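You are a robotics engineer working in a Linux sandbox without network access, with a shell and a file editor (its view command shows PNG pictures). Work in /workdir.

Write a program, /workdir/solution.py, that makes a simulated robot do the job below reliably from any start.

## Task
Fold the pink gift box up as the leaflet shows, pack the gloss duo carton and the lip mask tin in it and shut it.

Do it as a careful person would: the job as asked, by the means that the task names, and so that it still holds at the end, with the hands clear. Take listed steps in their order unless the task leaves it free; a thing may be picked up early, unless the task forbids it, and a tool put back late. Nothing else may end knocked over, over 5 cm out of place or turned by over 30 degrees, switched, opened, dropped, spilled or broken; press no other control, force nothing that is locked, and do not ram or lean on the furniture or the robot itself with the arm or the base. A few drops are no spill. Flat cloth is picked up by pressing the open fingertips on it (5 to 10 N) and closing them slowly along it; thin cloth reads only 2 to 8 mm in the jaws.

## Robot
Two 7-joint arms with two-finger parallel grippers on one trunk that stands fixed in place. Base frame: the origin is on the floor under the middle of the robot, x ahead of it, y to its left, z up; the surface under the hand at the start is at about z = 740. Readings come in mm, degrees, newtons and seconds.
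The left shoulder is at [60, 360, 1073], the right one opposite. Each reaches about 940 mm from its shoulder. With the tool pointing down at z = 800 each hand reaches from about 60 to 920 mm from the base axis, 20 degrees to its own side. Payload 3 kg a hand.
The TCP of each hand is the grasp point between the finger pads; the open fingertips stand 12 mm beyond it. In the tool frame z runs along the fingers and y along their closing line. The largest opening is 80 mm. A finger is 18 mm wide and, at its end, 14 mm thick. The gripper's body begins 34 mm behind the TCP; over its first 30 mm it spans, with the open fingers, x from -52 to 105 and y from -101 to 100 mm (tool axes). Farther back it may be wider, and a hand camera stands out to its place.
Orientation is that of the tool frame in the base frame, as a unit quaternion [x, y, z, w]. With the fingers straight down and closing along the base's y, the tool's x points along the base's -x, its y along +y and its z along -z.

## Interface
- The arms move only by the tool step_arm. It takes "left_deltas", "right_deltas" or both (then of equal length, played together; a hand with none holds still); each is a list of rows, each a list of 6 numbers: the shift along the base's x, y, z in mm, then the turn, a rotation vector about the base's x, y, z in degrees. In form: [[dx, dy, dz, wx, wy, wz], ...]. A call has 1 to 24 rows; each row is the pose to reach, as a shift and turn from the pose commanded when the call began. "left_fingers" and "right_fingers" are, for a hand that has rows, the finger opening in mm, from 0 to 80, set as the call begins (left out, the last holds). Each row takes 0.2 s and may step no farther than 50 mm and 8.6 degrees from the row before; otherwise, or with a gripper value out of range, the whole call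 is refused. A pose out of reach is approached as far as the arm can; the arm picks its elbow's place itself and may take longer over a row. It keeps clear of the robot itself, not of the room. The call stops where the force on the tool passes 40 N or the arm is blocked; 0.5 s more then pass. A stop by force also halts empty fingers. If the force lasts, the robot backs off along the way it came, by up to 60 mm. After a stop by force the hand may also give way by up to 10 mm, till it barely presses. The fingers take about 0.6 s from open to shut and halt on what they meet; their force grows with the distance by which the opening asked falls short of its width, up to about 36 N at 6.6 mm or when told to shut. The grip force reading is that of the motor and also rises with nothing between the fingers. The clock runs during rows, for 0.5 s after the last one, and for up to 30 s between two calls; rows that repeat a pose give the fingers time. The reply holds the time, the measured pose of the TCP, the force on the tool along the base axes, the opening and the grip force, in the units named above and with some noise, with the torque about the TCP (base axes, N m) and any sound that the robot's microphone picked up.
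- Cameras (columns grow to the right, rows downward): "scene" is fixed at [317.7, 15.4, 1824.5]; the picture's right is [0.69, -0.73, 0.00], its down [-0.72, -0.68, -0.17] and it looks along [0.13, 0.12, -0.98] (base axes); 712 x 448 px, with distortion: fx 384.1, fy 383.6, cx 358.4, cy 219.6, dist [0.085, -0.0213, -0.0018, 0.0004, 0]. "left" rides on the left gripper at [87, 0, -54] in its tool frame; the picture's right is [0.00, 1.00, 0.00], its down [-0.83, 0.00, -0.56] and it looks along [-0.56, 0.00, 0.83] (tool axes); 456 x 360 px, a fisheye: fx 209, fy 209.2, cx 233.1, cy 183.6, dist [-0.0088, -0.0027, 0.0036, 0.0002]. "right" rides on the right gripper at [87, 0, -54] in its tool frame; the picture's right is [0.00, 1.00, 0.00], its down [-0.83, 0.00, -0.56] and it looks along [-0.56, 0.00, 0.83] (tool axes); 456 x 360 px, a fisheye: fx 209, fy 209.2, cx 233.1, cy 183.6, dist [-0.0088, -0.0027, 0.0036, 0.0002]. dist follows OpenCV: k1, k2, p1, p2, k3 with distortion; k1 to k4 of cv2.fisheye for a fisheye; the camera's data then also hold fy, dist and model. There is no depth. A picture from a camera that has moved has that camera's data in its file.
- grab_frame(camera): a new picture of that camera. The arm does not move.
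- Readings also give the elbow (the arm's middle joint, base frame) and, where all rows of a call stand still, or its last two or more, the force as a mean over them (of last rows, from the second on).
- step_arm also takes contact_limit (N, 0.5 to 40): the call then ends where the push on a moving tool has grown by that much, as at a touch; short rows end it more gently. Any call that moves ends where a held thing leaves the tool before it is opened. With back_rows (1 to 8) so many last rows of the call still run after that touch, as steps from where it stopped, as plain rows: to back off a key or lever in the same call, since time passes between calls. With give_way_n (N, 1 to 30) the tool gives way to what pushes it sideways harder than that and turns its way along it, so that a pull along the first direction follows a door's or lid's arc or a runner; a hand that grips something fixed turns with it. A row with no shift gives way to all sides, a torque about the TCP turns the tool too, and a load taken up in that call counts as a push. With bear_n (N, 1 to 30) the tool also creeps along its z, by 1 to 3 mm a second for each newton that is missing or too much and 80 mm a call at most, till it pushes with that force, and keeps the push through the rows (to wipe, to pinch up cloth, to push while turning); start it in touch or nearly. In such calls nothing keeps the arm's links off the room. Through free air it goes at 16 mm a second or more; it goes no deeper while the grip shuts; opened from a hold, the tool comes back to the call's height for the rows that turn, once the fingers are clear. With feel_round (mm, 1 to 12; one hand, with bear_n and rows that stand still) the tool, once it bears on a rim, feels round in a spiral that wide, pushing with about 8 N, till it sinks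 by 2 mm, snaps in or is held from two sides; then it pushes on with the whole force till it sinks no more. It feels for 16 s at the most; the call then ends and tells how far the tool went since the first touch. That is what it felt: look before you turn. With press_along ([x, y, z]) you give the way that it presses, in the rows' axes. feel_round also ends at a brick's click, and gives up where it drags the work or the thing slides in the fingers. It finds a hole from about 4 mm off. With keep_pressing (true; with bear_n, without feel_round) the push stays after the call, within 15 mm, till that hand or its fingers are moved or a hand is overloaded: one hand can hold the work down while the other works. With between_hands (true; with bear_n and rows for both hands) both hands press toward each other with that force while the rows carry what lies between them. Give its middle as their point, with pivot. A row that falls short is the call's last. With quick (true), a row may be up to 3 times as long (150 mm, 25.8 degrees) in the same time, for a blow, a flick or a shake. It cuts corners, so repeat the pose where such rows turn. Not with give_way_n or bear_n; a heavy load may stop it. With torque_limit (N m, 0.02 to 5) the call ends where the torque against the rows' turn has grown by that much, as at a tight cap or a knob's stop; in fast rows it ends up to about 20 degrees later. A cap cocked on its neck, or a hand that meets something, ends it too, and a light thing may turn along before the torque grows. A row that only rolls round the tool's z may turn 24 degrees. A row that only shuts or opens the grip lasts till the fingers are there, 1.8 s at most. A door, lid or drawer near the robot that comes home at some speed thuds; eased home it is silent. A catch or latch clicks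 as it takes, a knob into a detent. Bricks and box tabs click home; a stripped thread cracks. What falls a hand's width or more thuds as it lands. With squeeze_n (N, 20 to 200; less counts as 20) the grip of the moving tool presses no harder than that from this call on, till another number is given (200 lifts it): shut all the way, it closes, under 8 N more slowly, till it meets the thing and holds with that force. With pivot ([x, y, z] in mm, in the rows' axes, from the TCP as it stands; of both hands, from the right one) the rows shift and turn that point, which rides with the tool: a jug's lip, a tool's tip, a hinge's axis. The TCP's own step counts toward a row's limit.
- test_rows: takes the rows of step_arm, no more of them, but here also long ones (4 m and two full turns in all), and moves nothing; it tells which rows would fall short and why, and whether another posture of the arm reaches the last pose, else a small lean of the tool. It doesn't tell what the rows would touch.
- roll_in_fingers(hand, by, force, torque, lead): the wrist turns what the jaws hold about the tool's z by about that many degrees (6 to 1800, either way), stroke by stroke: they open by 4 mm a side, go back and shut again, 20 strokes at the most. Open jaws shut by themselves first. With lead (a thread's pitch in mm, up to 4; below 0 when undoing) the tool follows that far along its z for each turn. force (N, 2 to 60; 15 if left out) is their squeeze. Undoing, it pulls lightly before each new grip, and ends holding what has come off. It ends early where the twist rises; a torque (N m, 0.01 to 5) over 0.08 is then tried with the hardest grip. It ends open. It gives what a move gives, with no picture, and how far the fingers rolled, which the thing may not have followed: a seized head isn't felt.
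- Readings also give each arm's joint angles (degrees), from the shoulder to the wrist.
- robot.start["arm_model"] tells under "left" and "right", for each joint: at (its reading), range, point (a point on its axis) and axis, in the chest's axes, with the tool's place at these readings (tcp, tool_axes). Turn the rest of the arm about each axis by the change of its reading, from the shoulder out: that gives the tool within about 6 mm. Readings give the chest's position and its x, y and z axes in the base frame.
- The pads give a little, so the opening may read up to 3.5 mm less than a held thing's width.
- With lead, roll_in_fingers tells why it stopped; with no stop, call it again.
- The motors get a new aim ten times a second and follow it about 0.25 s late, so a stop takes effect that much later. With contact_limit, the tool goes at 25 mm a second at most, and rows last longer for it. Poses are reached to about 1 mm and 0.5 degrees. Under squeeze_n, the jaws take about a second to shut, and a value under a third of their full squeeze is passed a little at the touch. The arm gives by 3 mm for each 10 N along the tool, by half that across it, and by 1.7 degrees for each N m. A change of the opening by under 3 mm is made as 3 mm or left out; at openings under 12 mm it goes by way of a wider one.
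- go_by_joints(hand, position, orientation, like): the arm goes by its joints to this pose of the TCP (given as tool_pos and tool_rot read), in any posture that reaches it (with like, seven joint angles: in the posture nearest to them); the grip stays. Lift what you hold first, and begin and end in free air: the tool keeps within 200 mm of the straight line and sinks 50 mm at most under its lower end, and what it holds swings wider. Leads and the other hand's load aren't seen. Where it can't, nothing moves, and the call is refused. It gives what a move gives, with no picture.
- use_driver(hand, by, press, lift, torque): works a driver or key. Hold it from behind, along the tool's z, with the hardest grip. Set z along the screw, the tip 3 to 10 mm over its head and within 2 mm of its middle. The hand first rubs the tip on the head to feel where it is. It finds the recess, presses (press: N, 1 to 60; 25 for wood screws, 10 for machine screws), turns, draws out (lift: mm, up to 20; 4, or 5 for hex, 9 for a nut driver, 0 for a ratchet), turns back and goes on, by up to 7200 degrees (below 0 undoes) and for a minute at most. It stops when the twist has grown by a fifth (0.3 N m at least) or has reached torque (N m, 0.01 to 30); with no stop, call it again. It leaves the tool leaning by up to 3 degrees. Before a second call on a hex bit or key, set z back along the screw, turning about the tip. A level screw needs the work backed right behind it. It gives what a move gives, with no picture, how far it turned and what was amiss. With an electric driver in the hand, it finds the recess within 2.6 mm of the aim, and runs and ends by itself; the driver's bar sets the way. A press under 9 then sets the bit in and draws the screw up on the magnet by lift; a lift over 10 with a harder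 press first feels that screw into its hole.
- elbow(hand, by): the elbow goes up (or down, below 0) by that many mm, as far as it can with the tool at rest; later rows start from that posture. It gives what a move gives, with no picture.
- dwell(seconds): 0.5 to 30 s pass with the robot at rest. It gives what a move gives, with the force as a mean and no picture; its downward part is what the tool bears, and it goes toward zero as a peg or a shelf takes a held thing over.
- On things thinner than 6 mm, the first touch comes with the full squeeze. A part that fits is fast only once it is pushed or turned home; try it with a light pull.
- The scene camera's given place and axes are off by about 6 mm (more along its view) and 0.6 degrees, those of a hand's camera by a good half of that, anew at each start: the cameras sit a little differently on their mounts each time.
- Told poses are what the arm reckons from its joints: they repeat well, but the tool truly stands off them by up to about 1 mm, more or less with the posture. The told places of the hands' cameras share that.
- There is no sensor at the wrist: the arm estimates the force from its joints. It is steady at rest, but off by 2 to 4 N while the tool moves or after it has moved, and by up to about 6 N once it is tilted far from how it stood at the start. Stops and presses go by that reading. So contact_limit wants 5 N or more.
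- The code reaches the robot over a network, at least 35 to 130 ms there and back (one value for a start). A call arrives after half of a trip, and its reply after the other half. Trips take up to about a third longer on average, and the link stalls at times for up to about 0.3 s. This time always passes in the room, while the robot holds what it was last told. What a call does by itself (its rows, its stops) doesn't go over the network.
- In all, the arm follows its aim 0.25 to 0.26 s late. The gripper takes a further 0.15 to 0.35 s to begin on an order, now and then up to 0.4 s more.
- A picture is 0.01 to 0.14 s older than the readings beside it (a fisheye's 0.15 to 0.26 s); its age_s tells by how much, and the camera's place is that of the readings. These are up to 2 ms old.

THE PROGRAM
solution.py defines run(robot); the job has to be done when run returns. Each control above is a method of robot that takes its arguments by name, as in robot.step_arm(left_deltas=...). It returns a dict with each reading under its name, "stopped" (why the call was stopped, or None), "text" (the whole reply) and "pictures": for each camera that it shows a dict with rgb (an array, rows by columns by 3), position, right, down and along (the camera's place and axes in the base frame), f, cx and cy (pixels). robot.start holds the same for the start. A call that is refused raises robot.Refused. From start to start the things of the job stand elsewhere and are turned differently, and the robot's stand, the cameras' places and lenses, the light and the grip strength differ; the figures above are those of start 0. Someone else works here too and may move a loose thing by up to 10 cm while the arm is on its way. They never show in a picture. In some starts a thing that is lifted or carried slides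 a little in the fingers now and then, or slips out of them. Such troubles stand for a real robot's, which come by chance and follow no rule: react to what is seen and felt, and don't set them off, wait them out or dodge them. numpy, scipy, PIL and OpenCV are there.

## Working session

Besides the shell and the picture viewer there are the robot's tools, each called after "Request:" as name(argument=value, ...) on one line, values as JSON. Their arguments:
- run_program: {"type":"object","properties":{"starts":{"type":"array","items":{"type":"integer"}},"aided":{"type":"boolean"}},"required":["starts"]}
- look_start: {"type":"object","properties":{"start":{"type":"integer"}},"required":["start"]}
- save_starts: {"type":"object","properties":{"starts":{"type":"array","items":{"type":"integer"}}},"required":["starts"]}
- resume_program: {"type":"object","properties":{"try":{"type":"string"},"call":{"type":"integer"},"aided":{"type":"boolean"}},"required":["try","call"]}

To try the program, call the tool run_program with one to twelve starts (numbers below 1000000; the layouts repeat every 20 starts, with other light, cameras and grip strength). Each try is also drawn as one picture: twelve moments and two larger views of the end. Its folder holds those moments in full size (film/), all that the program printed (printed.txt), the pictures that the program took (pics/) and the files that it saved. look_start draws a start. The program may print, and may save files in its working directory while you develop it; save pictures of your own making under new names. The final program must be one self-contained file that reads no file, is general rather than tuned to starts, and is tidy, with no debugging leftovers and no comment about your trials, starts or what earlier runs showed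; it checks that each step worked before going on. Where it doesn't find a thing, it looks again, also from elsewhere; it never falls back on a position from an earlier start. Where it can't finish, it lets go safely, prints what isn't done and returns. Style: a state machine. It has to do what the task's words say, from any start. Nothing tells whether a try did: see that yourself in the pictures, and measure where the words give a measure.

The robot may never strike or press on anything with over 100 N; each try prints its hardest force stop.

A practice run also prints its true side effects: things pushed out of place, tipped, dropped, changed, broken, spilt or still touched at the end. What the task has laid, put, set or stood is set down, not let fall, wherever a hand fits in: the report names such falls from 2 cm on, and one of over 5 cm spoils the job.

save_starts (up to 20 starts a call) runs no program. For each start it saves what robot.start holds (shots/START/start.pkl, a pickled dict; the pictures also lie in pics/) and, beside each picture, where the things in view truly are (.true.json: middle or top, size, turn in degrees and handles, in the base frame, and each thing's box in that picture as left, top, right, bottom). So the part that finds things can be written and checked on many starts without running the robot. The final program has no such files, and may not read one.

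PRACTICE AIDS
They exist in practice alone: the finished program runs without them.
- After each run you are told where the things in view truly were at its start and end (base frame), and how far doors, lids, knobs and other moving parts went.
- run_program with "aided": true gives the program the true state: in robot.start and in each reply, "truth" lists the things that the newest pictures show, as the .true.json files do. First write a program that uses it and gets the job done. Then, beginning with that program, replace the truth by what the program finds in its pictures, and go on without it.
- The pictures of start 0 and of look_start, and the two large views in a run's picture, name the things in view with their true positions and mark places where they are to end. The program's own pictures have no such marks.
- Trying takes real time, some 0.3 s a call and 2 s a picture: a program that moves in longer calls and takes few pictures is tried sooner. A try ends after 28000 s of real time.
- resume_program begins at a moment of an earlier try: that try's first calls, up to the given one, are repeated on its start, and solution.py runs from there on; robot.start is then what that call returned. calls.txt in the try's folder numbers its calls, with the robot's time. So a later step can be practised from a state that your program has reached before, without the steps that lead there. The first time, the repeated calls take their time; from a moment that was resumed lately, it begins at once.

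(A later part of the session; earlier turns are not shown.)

```bash
cd /workdir; ls; cat build.sh; wc -l src/* lib.py; cat src/a_base.py src/b_model.py src/c_view.py
```

```text
__pycache__
build.sh
core.py
dbg.py
lib.py
mont.py
pics
pr.sh
runs
shots
solution.py
src
start0
t_cal.py
t_rect.py
t_shape.py
tmp
vis.py
#!/bin/bash
cd /workdir; cat src/[a-z]_*.py > core.py
   51 src/a_base.py
  120 src/b_model.py
  165 src/c_view.py
  321 lib.py
  657 total
"""Fold a mailer box from its flat blank, pack a carton and a tin in it and shut it.

Box frame: the origin lies on the table under the middle of the box's floor, v runs toward the
front wall, u across it away from the robot, z up. Lengths are in mm, angles in degrees.
"""
import math
from collections import namedtuple

import cv2
import numpy as np
from scipy.spatial.transform import Rotation

TABLE_Z = 740.0
UP = np.array([0.0, 0.0, 1.0])
HANDS = ("left", "right")
NEAR, FAR = -1, 1


class Trouble(Exception):
    """A step went wrong; it may be tried again after a new look."""


class GiveUp(Exception):
    """The job cannot be finished."""


def sin(degrees):
    return math.sin(math.radians(degrees))


def cos(degrees):
    return math.cos(math.radians(degrees))


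def unit(vectors):
    vectors = np.asarray(vectors, float)
    return vectors / (np.linalg.norm(vectors, axis=-1, keepdims=True) + 1e-12)


def turn(axis, degrees):
    return Rotation.from_rotvec(unit(axis) * math.radians(degrees))


def wrap(degrees, period=360):
    return (degrees + period / 2) % period - period / 2


def grid(*axes):
    return np.stack(np.meshgrid(*axes, indexing="ij"), -1)


# ---------------------------------------------------------------- the card

HALF_CARD = 1.3
SIDE_HINGE, SIDE_EDGE = 91.5, 137.0
END_HINGE, EAR_HINGE = 81.5, 78.5
TOP_HINGE, INNER_HINGE, INNER_EDGE = 126.5, 133.5, 177.5
LID_HINGE, FLAP_HINGE, FLAP_EDGE = -127.0, -280.0, -316.0
WING_HINGE, WING_EDGE = 87.0, 123.0
WALL = 45.5


class Panel:
    """A convex piece of the blank. Its outline starts and ends on the crease that carries it."""

    def __init__(self, parent, outward, outline, creases=()):
        self.parent = parent
        self.outline = np.array(outline, float)
        self.pivot = np.r_[self.outline[0], HALF_CARD]
        self.axis = np.cross(np.r_[outward, 0.0], UP)
        sides = np.roll(self.outline, -1, 0) - self.outline
        self.normals = unit(sides[:, ::-1] * [1, -1])
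        self.normals *= np.sign(((self.outline - self.outline.mean(0)) * self.normals).sum(1))[:, None]
        self.limits = (self.outline * self.normals).sum(1)
        rim = []
        for i, side in enumerate(sides):
            count = int(np.linalg.norm(side) / 5)
            is_cut = i not in creases and i != len(sides) - 1
            for k in range(count if count > 1 else 0):
                point = self.outline[i] + side * (k + 1) / (count + 1)
                rim.append((*point, HALF_CARD, *self.normals[i], 0, is_cut))
        self.rim = np.array(rim)
        low, high = self.outline.min(0), self.outline.max(0)
        face = grid(np.arange(low[0] + 5, high[0], 14), np.arange(low[1] + 5, high[1], 14), [HALF_CARD]).reshape(-1, 3)
        self.face = face[self.covers(face, -4)]

    def covers(self, points, margin=0):
        return (points[:, :2] @ self.normals.T <= self.limits + margin).all(1)


def cut_blank():
    def mirrored(half):
        return half + [(-u, v) for u, v in half[::-1]]

    panels = {
        "floor": Panel(None, (0, 1), mirrored([(SIDE_HINGE, -END_HINGE), (SIDE_HINGE, END_HINGE)]), (0, 1, 2)),
        "front": Panel("floor", (0, 1), mirrored([(92, END_HINGE), (92, TOP_HINGE)]), (1,)),
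        "top": Panel("front", (0, 1), mirrored([(88, TOP_HINGE), (88, INNER_HINGE)]), (1,)),
        "inner": Panel("top", (0, 1), mirrored([(87, INNER_HINGE), (85, INNER_EDGE)])),
        "back": Panel("floor", (0, -1), mirrored([(92, -END_HINGE), (92, LID_HINGE)]), (1,)),
        "lid": Panel("back", (0, -1), mirrored([(WING_HINGE, LID_HINGE), (WING_HINGE, FLAP_HINGE)]), (0, 1, 2)),
        "flap": Panel("lid", (0, -1), mirrored([(81, FLAP_HINGE), (69.5, FLAP_EDGE)])),
    }
    side = [(SIDE_HINGE, -EAR_HINGE), (SIDE_EDGE, -EAR_HINGE), (SIDE_EDGE, EAR_HINGE), (SIDE_HINGE, EAR_HINGE)]
    front_ear = [(94, EAR_HINGE), (94, 137), (124, 137), (135, 119), (135, EAR_HINGE)]
    back_ear = [(95, -EAR_HINGE), (95, -129), (125, -129), (135, -110), (135, -EAR_HINGE)]
    wing = [(WING_HINGE, -132), (101, -139), (114, -154), (WING_EDGE, -174), (WING_EDGE, -259), (WING_HINGE, -273)]
    for e in (NEAR, FAR):
        flip = np.array([e, 1])
        panels["side", e] = Panel("floor", (e, 0), side * flip, (0, 2))
        panels["front ear", e] = Panel(("side", e), (0, 1), front_ear * flip)
        panels["back ear", e] = Panel(("side", e), (0, -1), back_ear * flip)
        panels["wing", e] = Panel("lid", (e, 0), wing * flip)
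    tabs = panels["inner"].rim
    panels["inner"].rim = tabs[(tabs[:, 4] < 0.9) | (abs(abs(tabs[:, 0]) - 49) > 21)]
    return panels


PANELS = cut_blank()
CREASES = [name for name in PANELS if name != "floor"]


class Box:
    """Where the box lies and how far each crease is folded."""

    def __init__(self, x, y, heading, folds=None):
        self.pose = np.array([x, y, heading], float)
        self.folds = dict(folds) if folds else dict.fromkeys(CREASES, 0.0)

    def copy(self):
        return Box(*self.pose, self.folds)

    @property
    def origin(self):
        return np.r_[self.pose[:2], TABLE_Z]

    @property
    def axes(self):
        v = np.array([cos(self.pose[2]), sin(self.pose[2]), 0])
        u = np.cross(v, UP)
        return np.column_stack([u if u[0] > 0 else -u, v, UP])

    def world(self, points):
        return self.origin + np.asarray(points, float) @ self.axes.T

    def local(self, points):
        return (np.asarray(points, float) - self.origin) @ self.axes

    def frames(self):
        """For each panel, the map (R, t) from the flat blank's coordinates to the base frame."""
        frames = {"floor": (self.axes, self.origin)}
        for name in CREASES:
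            panel = PANELS[name]
            R, t = frames[panel.parent]
            fold = cv2.Rodrigues(panel.axis * math.radians(self.folds[name]))[0]
            frames[name] = R @ fold, t + R @ (panel.pivot - fold @ panel.pivot)
        return frames


def first_hit(frames, eye, targets, but=None):
    """Along each ray from the eye, where the card is first met: 1 is at the target, inf nowhere."""
    nearest = np.full(len(targets), np.inf)
    for name, (R, t) in frames.items():
        if name != but:
            start, rays = (eye - t) @ R, (targets - eye) @ R
            along = (HALF_CARD - start[2]) / (rays[:, 2] + 1e-9)
            met = (along > 0) & (along < nearest) & PANELS[name].covers(start + along[:, None] * rays, 0.5)
            nearest[met] = along[met]
    return nearest


# ---------------------------------------------------------------- pictures

def hand_boxes(opening, with_camera):
    """Boxes (low and high corner, tool frame) that enclose a hand."""
    gap = opening / 2
    boxes = [((-36, -106, -110), (36, 106, -31))]
    for inner, outer, x, z in ((gap - 2, gap + 18, 12, (-12, 14)), (gap + 2, gap + 48, 16, (-36, -8))):
        boxes += [((-x, inner, z[0]), (x, outer, z[1])), ((-x, -outer, z[0]), (x, -inner, z[1]))]
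    if with_camera:
        boxes += [((-58, -30, -120), (112, 30, -36)), ((-80, -80, -350), (80, 80, -110))]
    return np.array(boxes, float)


class View:
    """A hand camera's picture, with its colours measured against the grey of the table."""

    def __init__(self, hand, picture, hands, mount):
        self.hand, self.picture = hand, picture
        self.hands = [(p, r.as_matrix(), hand_boxes(w, h != hand)) for h, (p, r, w) in hands.items()]
        self.aim(mount)
        rgb = cv2.GaussianBlur(picture["rgb"].astype(np.float32), (0, 0), 0.7) + 4
        red, blue = np.log(rgb[..., 0] / rgb[..., 1]), np.log(rgb[..., 2] / rgb[..., 1])
        grey = (rgb[..., 1] > 60) & (np.hypot(red, blue) < 0.22)
        red0, blue0 = (np.median(red[grey]), np.median(blue[grey])) if grey.any() else (0.0, 0.0)
        self.red, self.blue = red - red0, blue - blue0
        self.light = np.log(rgb.mean(2))
        hue = np.clip((self.blue + 0.2) / 0.12, 0, 1) * np.clip((0.55 - self.blue) / 0.15, 0, 1)
        self.pink = np.clip((self.red - 0.08) / 0.16, 0, 1) * hue
        self.rose = (rgb[..., 0] * math.exp(-red0) - rgb[..., 1]) * hue

    def aim(self, mount):
        """Correct the given camera by its mount's error: a shift and a turn in its own axes."""
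        axes = np.column_stack([self.picture[k] for k in ("right", "down", "along")])
        self.eye = np.asarray(self.picture["position"]) + axes @ mount[:3]
        self.axes = axes @ cv2.Rodrigues(np.radians(mount[3:]))[0]

    def project(self, points):
        c, k = self.picture, self.picture["dist"]
        ray = (points - self.eye) @ self.axes
        radius = np.hypot(ray[..., 0], ray[..., 1]) + 1e-9
        angle = np.arctan2(radius, ray[..., 2])
        a2 = angle * angle
        scale = angle * (1 + a2 * (k[0] + a2 * (k[1] + a2 * (k[2] + a2 * k[3])))) / radius
        return ray[..., :2] * scale[..., None] * [c["f"], c["fy"]] + [c["cx"], c["cy"]]

    def in_frame(self, pixels):
        size = np.array(self.light.shape[::-1])
        return (abs(pixels - size / 2) < size / 2 - 5).all(-1) & (np.linalg.norm(pixels - size / 2, axis=-1) < 0.47 * size[0])

    def sees(self, points):
        """Which points lie in the picture and not behind a hand."""
        seen = self.in_frame(self.project(points))
        for position, R, boxes in self.hands:
            start, rays = (self.eye - position) @ R, (points - self.eye) @ R + 1e-9
            for low, high in boxes:
                a, b = (low - start) / rays, (high - start) / rays
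                enter, leave = np.minimum(a, b).max(-1), np.maximum(a, b).min(-1)
                seen &= (enter > leave) | (leave < 0) | (enter > 1)
        return seen

    @staticmethod
    def read(image, pixels):
        flat = pixels.reshape(-1, 2).astype(np.float32)
        rows = np.resize(flat, (len(flat) // 1024 + 1, 1024, 2)) if len(flat) else np.zeros((1, 1, 2), np.float32)
        values = cv2.remap(image.astype(np.float32, copy=False), rows, None, cv2.INTER_LINEAR)
        return values.ravel()[:len(flat)].reshape(pixels.shape[:-1])

    def at(self, image, points):
        return self.read(image, self.project(points))


# ---------------------------------------------------------------- fitting the box to pictures

Edges = namedtuple("Edges", "name flat pixels normals open_behind beyond")


def visible_edges(frames, view, names):
    """Points of the panels' rims that show as edges, with the picture's outward normal at each."""
    found = []
    for name in names:
        R, t = frames[name]
        rim = PANELS[name].rim
        flat, outward, is_cut = rim[:, :3].copy(), rim[:, 3:6] @ R.T, rim[:, 6] > 0
        rays = unit(flat @ R.T + t - view.eye)
        facing = -rays @ R[:, 2]
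        flat[:, 2] += HALF_CARD * np.sign(facing) * is_cut
        along = np.cross(R[:, 2], outward)
        across = unit(np.cross(rays, along))
        across *= np.sign((across * outward).sum(1))[:, None]
        flat += HALF_CARD * (across @ R) * ~is_cut[:, None]
        points = flat @ R.T + t
        beyond = points + 4 * across
        distance = np.linalg.norm(points - view.eye, axis=1)
        behind = (first_hit(frames, view.eye, beyond, name) - 1) * distance
        keep = (abs(facing) > 0.1) & (first_hit(frames, view.eye, points - across, name) > 1 - 2 / distance)
        keep &= (np.isinf(behind) | (is_cut & (behind > 8))) & view.sees(beyond) & view.sees(points - 3 * across)
        if keep.any():
            points, along, beyond = points[keep], along[keep], beyond[keep]
            pixels = view.project(points)
            normals = unit((view.project(points + along) - pixels)[:, ::-1] * [1, -1])
            normals *= np.sign(((view.project(beyond) - pixels) * normals).sum(1))[:, None]
            found.append(Edges(name, flat[keep], pixels, normals, np.isinf(behind[keep]), beyond))
    return found


def contrast(view, edges, reach):
    """How much the card's colour falls off across each edge, at offsets up to reach pixels."""
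    offsets = np.arange(-reach - 1.5, reach + 1.6, 0.5)
    rose = view.read(view.rose, edges.pixels[:, None] + offsets[:, None] * edges.normals[:, None])
    fall = (rose[:, :-6] - rose[:, 6:]) / np.maximum(rose.max(1, keepdims=True), 8)
    return offsets[3:-3], np.where(edges.open_behind[:, None], fall, abs(fall))


def locate_edges(view, edges, reach):
    """For each edge point, the offset in pixels at which the picture has it, and a weight."""
    offsets, fall = contrast(view, edges, reach)
    best = (fall * (1 - 0.3 * (offsets / reach) ** 2)).argmax(1)
    strength = fall[np.arange(len(fall)), best]
    peak = np.maximum(fall - 0.6 * strength[:, None], 0) * (abs(offsets - offsets[best, None]) <= 1.5)
    weight = np.clip((strength - 0.12) / 0.25, 0, 1) * (abs(offsets[best]) < reach)
    return peak @ offsets / (peak.sum(1) + 1e-9), weight * np.where(edges.open_behind, 1, 0.3)


def refine(box, views, creases=(), reaches=(8, 5, 3, 2.5), mounts=None):
    """Fit the box's pose, the given creases and, if given, the camera mounts to the edges seen.

    Returns the share of the box's outline that the pictures bear out."""
    creases, hands = list(creases), list(mounts or ())
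    spread = np.r_[30, 30, 10, [6] * len(creases), ([3] * 3 + [0.35] * 3) * len(hands)]
    values = np.concatenate([box.pose, [box.folds[c] for c in creases]] + [mounts[h] for h in hands])
    prior = np.r_[values[:3 + len(creases)], np.zeros(6 * len(hands))]

    def apply(values):
        box.pose = values[:3].copy()
        box.folds.update(zip(creases, values[3:]))
        for hand, mount in zip(hands, values[3 + len(creases):].reshape(-1, 6)):
            mounts[hand] = mount.copy()
        for view in views if hands else ():
            view.aim(mounts[view.hand])
        return box.frames()

    def across(frames):
        return np.concatenate([(view.project(e.flat @ frames[e.name][0].T + frames[e.name][1]) * e.normals).sum(1)
                               for view, e in seen])

    for reach in reaches:
        frames = apply(values)
        seen = [(view, e) for view in views for e in visible_edges(frames, view, PANELS)]
        outline = np.concatenate([e.open_behind for _, e in seen] + [[]]) > 0
        if outline.sum() < 30:
            return 0.0
        offsets, weights = map(np.concatenate, zip(*(locate_edges(view, e, reach) for view, e in seen)))
        here = across(frames)
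        slopes = np.column_stack([(across(apply(values + step)) - here) / 0.05 for step in 0.05 * np.eye(len(values))])
        change = np.zeros(len(values))
        for scale in np.geomspace(reach, max(0.6, reach / 6), 5):
            misses = offsets - slopes @ change
            weighted = slopes.T * weights / (1 + (misses / scale) ** 2) ** 2
            change = np.linalg.solve(weighted @ slopes + np.diag(spread ** -2.0),
                                     weighted @ offsets + (prior - values) / spread ** 2)
        values = values + change
    apply(values)
    return float(((abs(offsets - slopes @ change) < 1.5) & (weights > 0.3))[outline].mean())
```

```bash
cd /workdir; cat lib.py
```

```text
import numpy as np, math, pickle
from scipy.spatial.transform import Rotation as Rot, Slerp
np.set_printoptions(precision=1, suppress=True, linewidth=200)
def unit(v):
    v=np.asarray(v,float); return v/np.linalg.norm(v)
def frame(z,x):
    z=unit(z); x=np.asarray(x,float); x=unit(x-z*(x@z)); return Rot.from_matrix(np.c_[x,np.cross(z,x),z])
def rv(axis,deg): return Rot.from_rotvec(unit(axis)*math.radians(deg))
DOWN=frame([0,0,-1],[-1,0,0])
class Arms:
    def __init__(s,robot):
        s.r=robot; s.last=robot.start; s.cmd={}; s.sync()
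        s.truth={}; s.n=0
        s.note(robot.start)
    def note(s,r):
        for t in r.get('truth',[]) or []:
            s.truth[t['name']]=t
    def pose(s,h):
        return np.array(s.last[h+'_tool_pos'],float),Rot.from_quat(s.last[h+'_tool_rot'])
    def sync(s,hs=('left','right')):
        for h in hs: s.cmd[h]=s.pose(h)
    def rows(s,start,way,step,turn):
        out=[];p0,r0=start
        for p1,r1 in way:
            p1=np.asarray(p1,float)
            d=(r1*r0.inv()).as_rotvec()
            n=max(1,math.ceil(np.linalg.norm(p1-p0)/step),math.ceil(np.degrees(np.linalg.norm(d))/turn))
            for i in range(1,n+1): out.append((p0+(p1-p0)*i/n,Rot.from_rotvec(d*i/n)*r0))
            p0,r0=p1,r1
        return out
    def move(s,left=None,right=None,step=40,turn=7.5,lf=None,rf=None,hold=0,**kw):
        ways={h:(w if isinstance(w,list) else [w]) for h,w in (('left',left),('right',right)) if w is not None}
        if lf is not None and 'left' not in ways: ways['left']=[s.cmd['left']]
        if rf is not None and 'right' not in ways: ways['right']=[s.cmd['right']]
        rows={h:s.rows(s.cmd[h],w,step,turn) for h,w in ways.items()}
        n=max(len(r) for r in rows.values())+hold
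        for r in rows.values(): r+= [r[-1]]*(n-len(r))
        for k in range(0,n,24):
            a=dict(kw)
            for h,r in rows.items():
                p0,r0=s.cmd[h]
                a[h+'_deltas']=[[float(x) for x in np.r_[p-p0,np.degrees((q*r0.inv()).as_rotvec())]] for p,q in r[k:k+24]]
            if k==0:
                if lf is not None: a['left_fingers']=lf
                if rf is not None: a['right_fingers']=rf
            s.last=s.r.step_arm(**a); s.note(s.last); s.n+=1
            ex=[l for l in s.last['text'].split('\n') if not l.startswith(('clock','left_','right_','chest','left joints allow','right joints allow','stops so far'))]
            if ex: print('  #',s.n,ex)
            if s.last['stopped']:
                print('STOP',s.last['stopped']); s.sync(rows.keys()); break
            for h,r in rows.items(): s.cmd[h]=r[min(k+24,n)-1]
            if 'bear_n' in kw: s.sync(rows.keys())
            for h in rows:
                if h+' hand out of reach' in s.last['text']: print('SHORT',h,s.pose(h)[0]-s.cmd[h][0]); s.sync([h])
        return s.last
    def show(s,tag=''):
        o=f"[{s.n}] {tag} t={s.last['clock']}"
        for h in ('left','right'):
            p,r=s.pose(h)
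            o+=f" | {h[0]} p{p} e{p-s.cmd[h][0]} r{np.degrees((r*s.cmd[h][1].inv()).magnitude()):.1f} F{np.array(s.last[h+'_force'])} w{s.last[h+'_gripper_width']}"
        print(o)
    def grab(s,c):
        r=s.r.grab_frame(camera=c); s.note(r); s.n+=1; return r['pictures'][c]
    def angles(s):
        print('   ',{n.replace('pink gift box ',''):t['now'] for n,t in s.truth.items() if 'now' in t and abs(t['now'])>0.5}, s.truth['pink gift box']['centre'], s.truth['pink gift box']['yaw'], s.truth['pink gift box']['tilt'])
def cam_pose(pos,along,camdown):
    """tool pose that puts the hand camera at pos looking along"""
    a=unit(along); d=np.asarray(camdown,float); d=unit(d-a*(d@a)); r=np.cross(d,a)
    ta=unit([-0.5624,0,0.8268]); tr=np.array([0,1.,0]); td=np.cross(ta,tr)
    R=Rot.from_matrix(np.c_[r,d,a]@np.c_[tr,td,ta].T)
    return np.asarray(pos,float)-R.apply([87,0,-54]),R

class Box:
    def __init__(s,A):
        t=A.truth['pink gift box']; s.c=np.array(t['centre'][:2]+[740.]); s.R=rv([0,0,1],t['yaw']+180)
    def p(s,u,v,z): return s.c+s.R.apply([u,v,z])
    def tip(s,uvz,z=(0,0,-1),x=(-1,0,0),at=(0,0,12)):
        R=s.R*frame(z,x); return s.p(*uvz)-R.apply(at),R
def sind(a): return math.sin(math.radians(a))
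def cosd(a): return math.cos(math.radians(a))

class Frame:
    """box frame: u away from the robot, v toward the front wall"""
    def __init__(s,A):
        t=A.truth['pink gift box']; s.c=np.array(t['centre'][:2]+[740.])
        a=math.radians(t['yaw']+180); v=np.array([-math.sin(a),math.cos(a),0]); s.m=1 if v[1]>0 else -1
        s.M=np.c_[np.array([v[1],-v[0],0])*s.m,v,[0,0,1]]
        s.F,s.L=('left','right') if s.m>0 else ('right','left')
    def p(s,*uvz): return s.c+s.M@np.array(uvz,float)
    def loc(s,p): return s.M.T@(p-s.c)
    def tool(s,uvz,z,x,ax=0,ay=0,side=(1,0,0),az=12):
        z=unit(z); x=np.asarray(x,float); x=unit(x-z*(x@z)); y=np.cross(z,x); y*=np.sign(y@np.asarray(side,float))
        return s.p(*(np.array(uvz,float)-ax*x-ay*y-az*z)),frame(s.M@z,s.M@x)
    def std(s,h,uvz,lean=35,roll=0,ax=-9,ay=0):
        """hand leaning to its own end of the blank, camera on top; roll>0 leans it toward +u; ay along +u"""
        e=1 if h==s.F else -1; R=rv([0,1,0],roll)
        return s.tool(uvz,R.apply([0,-e*sind(lean),-cosd(lean)]),R.apply([0,-e*cosd(lean),sind(lean)]),ax,ay)
    def home(s,uvz,lean=0,ax=0,ay=0,pitch=0):
        """closing along v, camera toward the robot; lean>0 leans it toward +v; ay along +v"""
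        R=rv([1,0,0],-lean)*rv([0,1,0],pitch)
        return s.tool(uvz,R.apply([0,0,-1]),R.apply([-1,0,0]),ax,ay,(0,1,0))
class Job:
    def __init__(s,robot):
        s.r=robot; s.A=Arms(robot); s.B=Frame(s.A); s.F,s.L=s.B.F,s.B.L
    def loc(s): s.B=Frame(s.A); return s.B
    def mv(s,ways,fingers={},**k):
        return s.A.move(lf=fingers.get('left'),rf=fingers.get('right'),**ways,**k)
    def force(s,h): return s.B.M.T@np.array(s.A.last[h+'_force'])
    def tip(s,h):
        p,r=s.A.pose(h); return s.B.loc(p+r.apply([0,0,12]))
    def rep(s,t,*names):
        T=s.A.truth; b=T['pink gift box']
        an={n.replace('pink gift box ',''):x['now'] for n,x in T.items() if 'now' in x and (abs(x['now'])>1.5 and not names or any(k in n for k in names))}
        short=lambda n:''.join(w[0] for w in n.split()[:-1])+n.split()[-1]
        print(s.A.n,t,' '.join(f'{short(n)}={v:.0f}' for n,v in sorted(an.items())),'| F',s.tip(s.F),s.force(s.F),'L',s.tip(s.L),s.force(s.L),b['centre'],b['yaw'],b['tilt'])
    def hold(s,h,u,v,n=18,lean=42,w=60,z0=3.3):
        B=s.B
        s.mv({h:B.std(h,(u,v,70),lean)},{h:w}); s.mv({h:B.std(h,(u,v,z0+4),lean)})
        f0=s.force(h)[2]; z=z0-n/6
        for i in range(5):
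            s.mv({h:B.std(h,(u,v,z),lean)},step=3,hold=1); f=s.force(h)[2]-f0
            if f>n-2.5: break
            z-=max(0.7,(n-f)/5)
    def up(s,h,dz=80,dv=0):
        p,r=s.A.cmd[h]; s.mv({h:[(p+[0,0,10],r),(p+[0,0,dz]+s.B.M[:,1]*dv,r)]})
    def squeeze(s,v,hinge,length):
        B=s.B; F,L=s.F,s.L; edge=hinge+length
        def both(W,**k):
            s.mv({h:[B.std(h,(e*u,v+e*dv,z),35,e*roll,ay=e*40) for u,z,roll,dv in W] for h,e in ((F,1),(L,-1))},**k)
        both([(edge+13,100,3,60)],fingers={F:80,L:80})
        both([(edge+9,8,3,10)]); both([(edge+5,-1,3,10)],step=2,hold=1)
        both([(edge-7,-1.5,3,10)],step=1.5,hold=1); s.rep('push')
        both([(edge-9,4,-2,10)],step=1.5); 
        both([(hinge-11+length*cosd(a),length*sind(a),-2,10) for a in range(10,45,5)],step=5,hold=1); s.rep('arc')
        both([(edge+4,length*sind(40),0,10),(edge+10,70,0,40)],step=10); s.rep('off')
    def fold_side(s,h,e,v,hinge,length,top=146,w=60):
        B=s.B; P=lambda u,z,roll=12:B.std(h,(e*u,v,z),35,e*roll,ay=e*w/2)
        s.mv({h:[P(hinge+length+10,75)]},{h:w}); s.mv({h:P(hinge+length+8,5)})
        W=[]
        for a in range(20,91,10):
            z=min(max(5,length*sind(a)-10),length-11)
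            W.append(P(hinge+length*cosd(a)-(length*sind(a)-z)*np.tan(np.radians(min(12,90-a)))-2+4*sind(a),z))
        s.mv({h:W},step=5,hold=1); s.rep('90')
        r=length-11
        W=[P(hinge+r*cosd(a)+2*sind(a),r*sind(a)+2-2*cosd(a)) for a in np.linspace(100,top,6)]
        s.mv({h:W},step=8); s.dwell(4); s.rep('top')
        s.mv({h:W[::-1]+[P(hinge+10,r),P(hinge+22,r),P(hinge+22,75)]},step=8); s.rep('off')
    def fold_ear(s,h,e,end,r=38,top=165):
        B=s.B
        def P(a,z=30,off=16):
            return B.std(h,(e*(90-r*sind(a)+off*cosd(a)),end*(78.5+r*cosd(a)+off*sind(a)),z),30,ax=0)
        s.mv({h:P(0,90,30)},{h:0}); s.mv({h:P(0,30,30)})
        s.mv({h:[P(a) for a in range(0,91,10)]},step=10,hold=1); s.rep('ear90')
        W=[P(a) for a in np.linspace(100,top,6)]
        s.mv({h:W},step=10); s.dwell(4); s.rep('top')
        s.mv({h:W[::-1]+[P(90),P(80),P(70),P(70,90)]},step=15); s.rep('off')

    def dwell(s,t):
        s.A.last=s.r.dwell(seconds=t); s.A.note(s.A.last); s.A.n+=1
    def press(s,h,P,n):
        s.mv({h:P(7)}); f0=s.force(h)[2]; z=3.3-n/4.5
        for i in range(5):
            s.mv({h:P(z)},step=3,hold=1); f=s.force(h)[2]-f0
            if f>n-2.5: break
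            z-=max(0.7,(n-f)/4)
    def lift_end(s,h,e,u,hinge,length,n,w=40,top=50):
        B=s.B; edge=hinge+length
        P=lambda v,z,lean:B.home((u,e*v,z),e*lean,ay=e*w/2)
        s.mv({h:P(edge+10,80,5)},{h:w}); s.mv({h:P(edge+8,8,5)}); s.mv({h:P(edge+5,-1,5)},step=2,hold=1); s.rep('at')
        d=n/2.0
        s.mv({h:P(edge-d*0.7,-1,5)},step=1.5,hold=1); s.rep('push')
        s.mv({h:P(edge-d*0.9,3,1)},step=1.5,hold=1); s.rep('up')
        s.mv({h:[P(hinge-d+length*cosd(a),length*sind(a),max(1,a/3)) for a in range(10,top+1,5)]},step=5,hold=5); s.rep('arc')
        s.mv({h:[P(edge+4,length*sind(top-10),top/3),P(edge+15,80,10)]},step=10); s.rep('off')
    def raise_front(s):
        B=s.B; F=s.F; lean=40
        P=lambda v,z:B.std(F,(0,v,z),lean,ax=9)
        s.mv({F:P(200,90)},{F:0}); s.mv({F:P(190,14)})
        W=[]
        for a in range(0,91,6):
            b=21+0.35*a; d=max(90-lean,a+b)
            v=81.5+45*cosd(a)+7*cosd(a+0.7*b)+44*cosd(a+b); z=45*sind(a)+7*sind(a+0.7*b)+44*sind(a+b)
            W.append(P(v-13*cosd(d)+1.5*sind(d),max(13,z-13*sind(d))))
        for k in range(0,16,4):
            s.mv({F:W[k:k+4]},step=8,hold=1); s.rep('front','wall')
        s.dwell(3)
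        s.mv({F:W[::-1][:9]+[P(175,75)]},step=12); s.rep('off','wall')
    def fold_end(s,h,e,u,hinge,length,top=150,w=60,lean=15,names=()):
        B=s.B; P=lambda v,z:B.home((u,e*v,z),e*lean,ay=e*w/2)
        s.mv({h:[P(hinge+length+10,75)]},{h:w}); s.mv({h:P(hinge+length+8,5)})
        W=[]
        for a in range(20,91,10):
            z=min(max(5,length*sind(a)-10),length-11)
            W.append(P(hinge+length*cosd(a)-(length*sind(a)-z)*np.tan(np.radians(min(lean,90-a)))-2+4*sind(a),z))
        s.mv({h:W[:4]},step=5,hold=1); s.rep('50',*names)
        s.mv({h:W[4:]},step=5,hold=1); s.rep('90',*names)
        r=length-11
        W=[P(hinge+r*cosd(a)+2*sind(a),r*sind(a)+2-2*cosd(a)) for a in np.linspace(100,top,6)]
        s.mv({h:W[:3]},step=8,hold=1); s.rep('120',*names)
        s.mv({h:W[3:]},step=8); s.dwell(4); s.rep('top',*names)
        s.mv({h:W[::-1]+[P(hinge+10,r),P(hinge+25,r)]},step=8); s.rep('off',*names)
    def nudge(s,h,e,v):
        B=s.B; P=lambda u,z:B.std(h,(e*(u+14),v,z),30,ax=0)
        s.mv({h:[P(110,75),P(110,32)]}); s.mv({h:[P(91,32)]},step=6,hold=1); s.mv({h:[P(105,32),P(105,75)]},step=15); s.rep('nudged',' side')
    def carry(s,N):
        B=s.B; F=s.F
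        def G(a,dr,d=0,k=13):
            r=45-d
            return B.home((0,81.5+r*cosd(a)+k*cosd(dr-3),1.5+r*sind(a)+k*sind(dr-3)),90-dr)
        s.mv({F:G(0,83,0,50)},{F:40}); s.mv({F:G(0,83)},step=10); s.mv({},{F:0},hold=5); s.rep('grip',*N); print(s.A.last[F+'_gripper_width'])
        s.mv({F:G(0,83,7)},step=2,hold=1)
        s.mv({F:[G(a,min(83+a,118),7-a/15) for a in range(10,100,10)]},step=4,turn=4); s.dwell(2); s.rep('carried',*N)
        s.mv({},{F:80},hold=4)
        s.mv({F:[B.home((0,90,75),-15),B.home((0,110,110),0)]},step=15); s.rep('off',*N)
    def lift_end(s,h,e,u,hinge,length,n,w=40,top=50):
        B=s.B; edge=hinge+length
        P=lambda v,z,lean:B.home((u,e*v,z),e*lean,ay=e*w/2)
        s.mv({h:P(edge+10,80,5)},{h:w}); s.mv({h:P(edge+8,10,5)},step=25); s.mv({h:P(edge+5,0,5)},step=2,hold=1); s.rep('at')
        f0=e*s.force(h)[1]; d=6
        for i in range(5):
            s.mv({h:P(edge-d,0,5)},step=1.5,hold=1); f=e*s.force(h)[1]-f0; s.rep(f'push {d:.1f} {f:.1f}')
            if f>n-2: break
            d+=min(6,(n-f)/1.3)
        s.mv({h:P(edge-d-1,4,4)},step=1.5,hold=1); s.rep('up')
        W=[P(hinge-(d+1)*(1-a/90)+length*cosd(a),length*sind(a),max(4,a/5)) for a in range(10,top+1,5)]
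        for k in range(4): s.mv({h:W[k]},step=5,hold=1); s.rep('arc')
        s.mv({h:W[4:]},step=5,hold=5); s.rep('arc')
        s.mv({h:[P(edge+4,length*sind(top-10),top/3),P(edge+15,80,10)]},step=10); s.rep('off')
    def tilt_end(s,h,e,u,hinge,length,n,top=45):
        B=s.B; edge=hinge+length; w=80
        def P(v,z,lean=None):
            if lean is None: lean=math.degrees(math.asin((2.5-z)/(80 if z<2.5 else 94)))
            return B.home((u,e*v,z),e*lean,ay=e*w/2)
        s.mv({h:P(edge+10,80,3)},{h:w}); s.mv({h:P(edge+8,10,3)},step=25); s.mv({h:P(edge+5,0,3)},step=2,hold=1); s.rep('at')
        f0=e*s.force(h)[1]; d=6
        for i in range(5):
            s.mv({h:P(edge-d,0,3)},step=1.5,hold=1); f=e*s.force(h)[1]-f0; s.rep(f'push {d:.1f} {f:.1f}')
            if f>n-2: break
            d+=min(6,(n-f)/1.3)
        s.mv({h:P(edge-d-1,4)},step=1.5,hold=1); s.rep('up')
        W=[P(hinge-(d+1)*(1-a/120)+length*cosd(a),length*sind(a)) for a in range(10,top+1,5)]
        s.mv({h:W[:3]},step=4,hold=1); s.rep('arc')
        s.mv({h:W[3:]},step=4,hold=5); s.rep('arc')
        s.mv({h:[P(edge+4,length*sind(top),-8),P(edge+15,80,5)]},step=10); s.rep('off')
    def flap(s,n=12,top=170):
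        B=s.B; h=s.L; hinge,length=280,36; edge=hinge+length
        P=lambda v,z,lean:B.tool((0,-v,z),(0,sind(lean),-cosd(lean)),(0,-cosd(lean),-sind(lean)),-9,0)
        s.mv({h:[B.home((0,-330,110),-10),P(edge+10,80,3)]},{h:30}); s.mv({h:P(edge+8,10,3)},step=25); s.mv({h:P(edge+5,-0.5,2)},step=2,hold=1); s.rep('at')
        f0=-s.force(h)[1]; d=5
        for i in range(5):
            s.mv({h:P(edge-d,-0.5,2)},step=1.5,hold=1); f=-s.force(h)[1]-f0; s.rep(f'push {d:.1f} {f:.1f}')
            if f>n-2: break
            d+=min(6,(n-f)/1.3)
        s.mv({h:P(edge-d-1,3,3)},step=1.5,hold=1); s.rep('up')
        W=[P(hinge-(d+1)*(1-a/120)+length*cosd(a),length*sind(a),max(3,a/5)) for a in range(10,56,5)]
        s.mv({h:W[:4]},step=5,hold=1); s.rep('arc')
        s.mv({h:W[4:]},step=5,hold=5); s.rep('arc')
        lean=15
        s.mv({h:[P(edge+4,length*sind(45),10),P(edge+12,20,lean),P(edge+8,6,lean)]},step=10); s.rep('off')
        W=[]
        for a in range(20,91,10):
            z=min(max(6,length*sind(a)-10),length-11)
            W.append(P(hinge+length*cosd(a)-(length*sind(a)-z)*np.tan(np.radians(min(lean,90-a)))-2+4*sind(a),z,lean))
        s.mv({h:W},step=5,hold=1); s.rep('90')
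        r=length-9
        W=[P(hinge+r*cosd(a)+2*sind(a),r*sind(a)+2-2*cosd(a),lean) for a in np.linspace(100,top,6)]
        s.mv({h:W},step=8); s.dwell(5); s.rep('top')
        s.mv({h:W[::-1]+[P(hinge+10,r,lean),P(hinge+25,r,lean),P(hinge+30,80,lean)]},step=8); s.rep('off')
    def ang(s,*ks): return [s.A.truth['pink gift box '+k]['now'] for k in ks]
    def tilt(s,dv=0):
        B=s.B; F=s.F
        s.mv({F:[B.std(F,(0,-100,130),20),B.home((0,78,110))]},{F:40})
        s.mv({F:B.home((0,78,28))},step=15); s.mv({},{F:0},hold=5)
        p,r=s.A.cmd[F]; v=B.M[:,1]
        piv=B.p(0,81.5,0); R=rv(np.cross([0,0,1],v),7)
        s.mv({F:(piv+R.apply(p-piv)+v*dv+[0,0,1],R*r)},step=10,turn=2); B.c=B.c+v*dv
        return (p+v*dv,r)
    def flap2(s,top=170):
        B=s.B; F,L=s.F,s.L
        back=s.tilt(60)
        N=lambda vv,z,lean:B.std(L,(-30,vv,z),lean,ax=9)
        s.mv({L:[N(-330,80,42),N(-330,15,42)]},{L:0},step=25); s.mv({L:N(-304,14,42)},step=8)
        s.mv({F:back},step=10,turn=2); s.mv({},{F:40},hold=4); s.up(F)
        s.mv({F:B.std(F,(45,-100,110),30)})
        s.hold(F,45,-195,lean=30,w=0,n=18)
        T=lambda a,r=27,lean=25:B.std(L,(-30,-280-r*cosd(a)-2*sind(a),r*sind(a)+2-2*cosd(a)),lean,ax=9 if a<90+lean else -9)
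        s.mv({L:[N(-280,26,42)]+[T(a) for a in (100,110,130,150,160,top)]},step=5,turn=4); s.dwell(5)
        s.mv({L:[T(150),T(130),T(110),T(100),N(-300,30,25),N(-310,80,25)]},step=8)
        s.up(F)
    def W(s,a):
        rr=185; return s.B.std(s.L,(0,-81.5-rr*cosd(a)-1.3*sind(a),rr*sind(a)-max(0,14-a/3)),min(60,42+a/2),ax=9)
    def backwall(s):
        B=s.B; F,L=s.F,s.L
        back=s.tilt()
        N=lambda vv,z,lean:B.std(L,(0,vv,z),lean,ax=9)
        s.mv({L:[N(-300,80,42),N(-300,15,42)]},{L:40},step=25); s.mv({L:N(-268,14,42)},step=8)
        s.mv({F:back},step=10,turn=2)
        s.mv({L:[s.W(a) for a in range(10,101,10)]},step=15); s.dwell(5)
        s.mv({L:[s.W(a) for a in (80,70,60,50,40,30)]+[N(-290,80,50)]},step=20)
        s.mv({},{F:40},hold=4); s.up(F)
    def flap3(s,top=105):
        B=s.B; F,L=s.F,s.L
        back=s.tilt(60)
        N=lambda vv,z,lean:B.std(L,(-30,vv,z),lean,ax=9)
        s.mv({L:[N(-330,80,42),N(-330,15,42)]},{L:0},step=25); s.mv({L:N(-304,14,42)},step=8)
        s.mv({F:back},step=10,turn=2); s.mv({},{F:40},hold=4); s.up(F)
        s.mv({F:B.std(F,(45,-100,110),30)})
        s.hold(F,45,-195,lean=30,w=0,n=18); s.A.grab(F); B=s.loc()
        T=lambda a,r=26:N(-280-r*cosd(a)-2.5*sind(a),r*sind(a),42)
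        s.mv({L:[T(a) for a in np.linspace(60,top,5)]},step=5,turn=4); s.dwell(4)
        s.mv({L:[N(-305,26,42),N(-320,80,42)]},step=8)
        s.up(F)
    def C(s,b,d=130):
        lean=62-b/3; o=1.3+9*abs(sind(lean-90+b))
        return s.B.std(s.L,(0,-81.5+d*sind(b)-o*cosd(b),45.5+d*cosd(b)+o*sind(b)),lean,ax=0)
    def closeA(s):
        B=s.B; F,L=s.F,s.L
        H=lambda z:B.std(F,(0,80,46+z-2.6),65,ax=-9)
        s.mv({F:[B.std(F,(0,110,130),30),H(40)]},{F:60}); s.press(F,H,14)
        s.mv({L:[s.W(a) for a in range(22,96,8)]+[s.C(x) for x in range(12,67,6)]},step=15); s.dwell(3)
        s.mv({L:[s.C(x) for x in (50,35,20,5,-10)]+[B.std(L,(0,-170,200),30)]},step=20)
```

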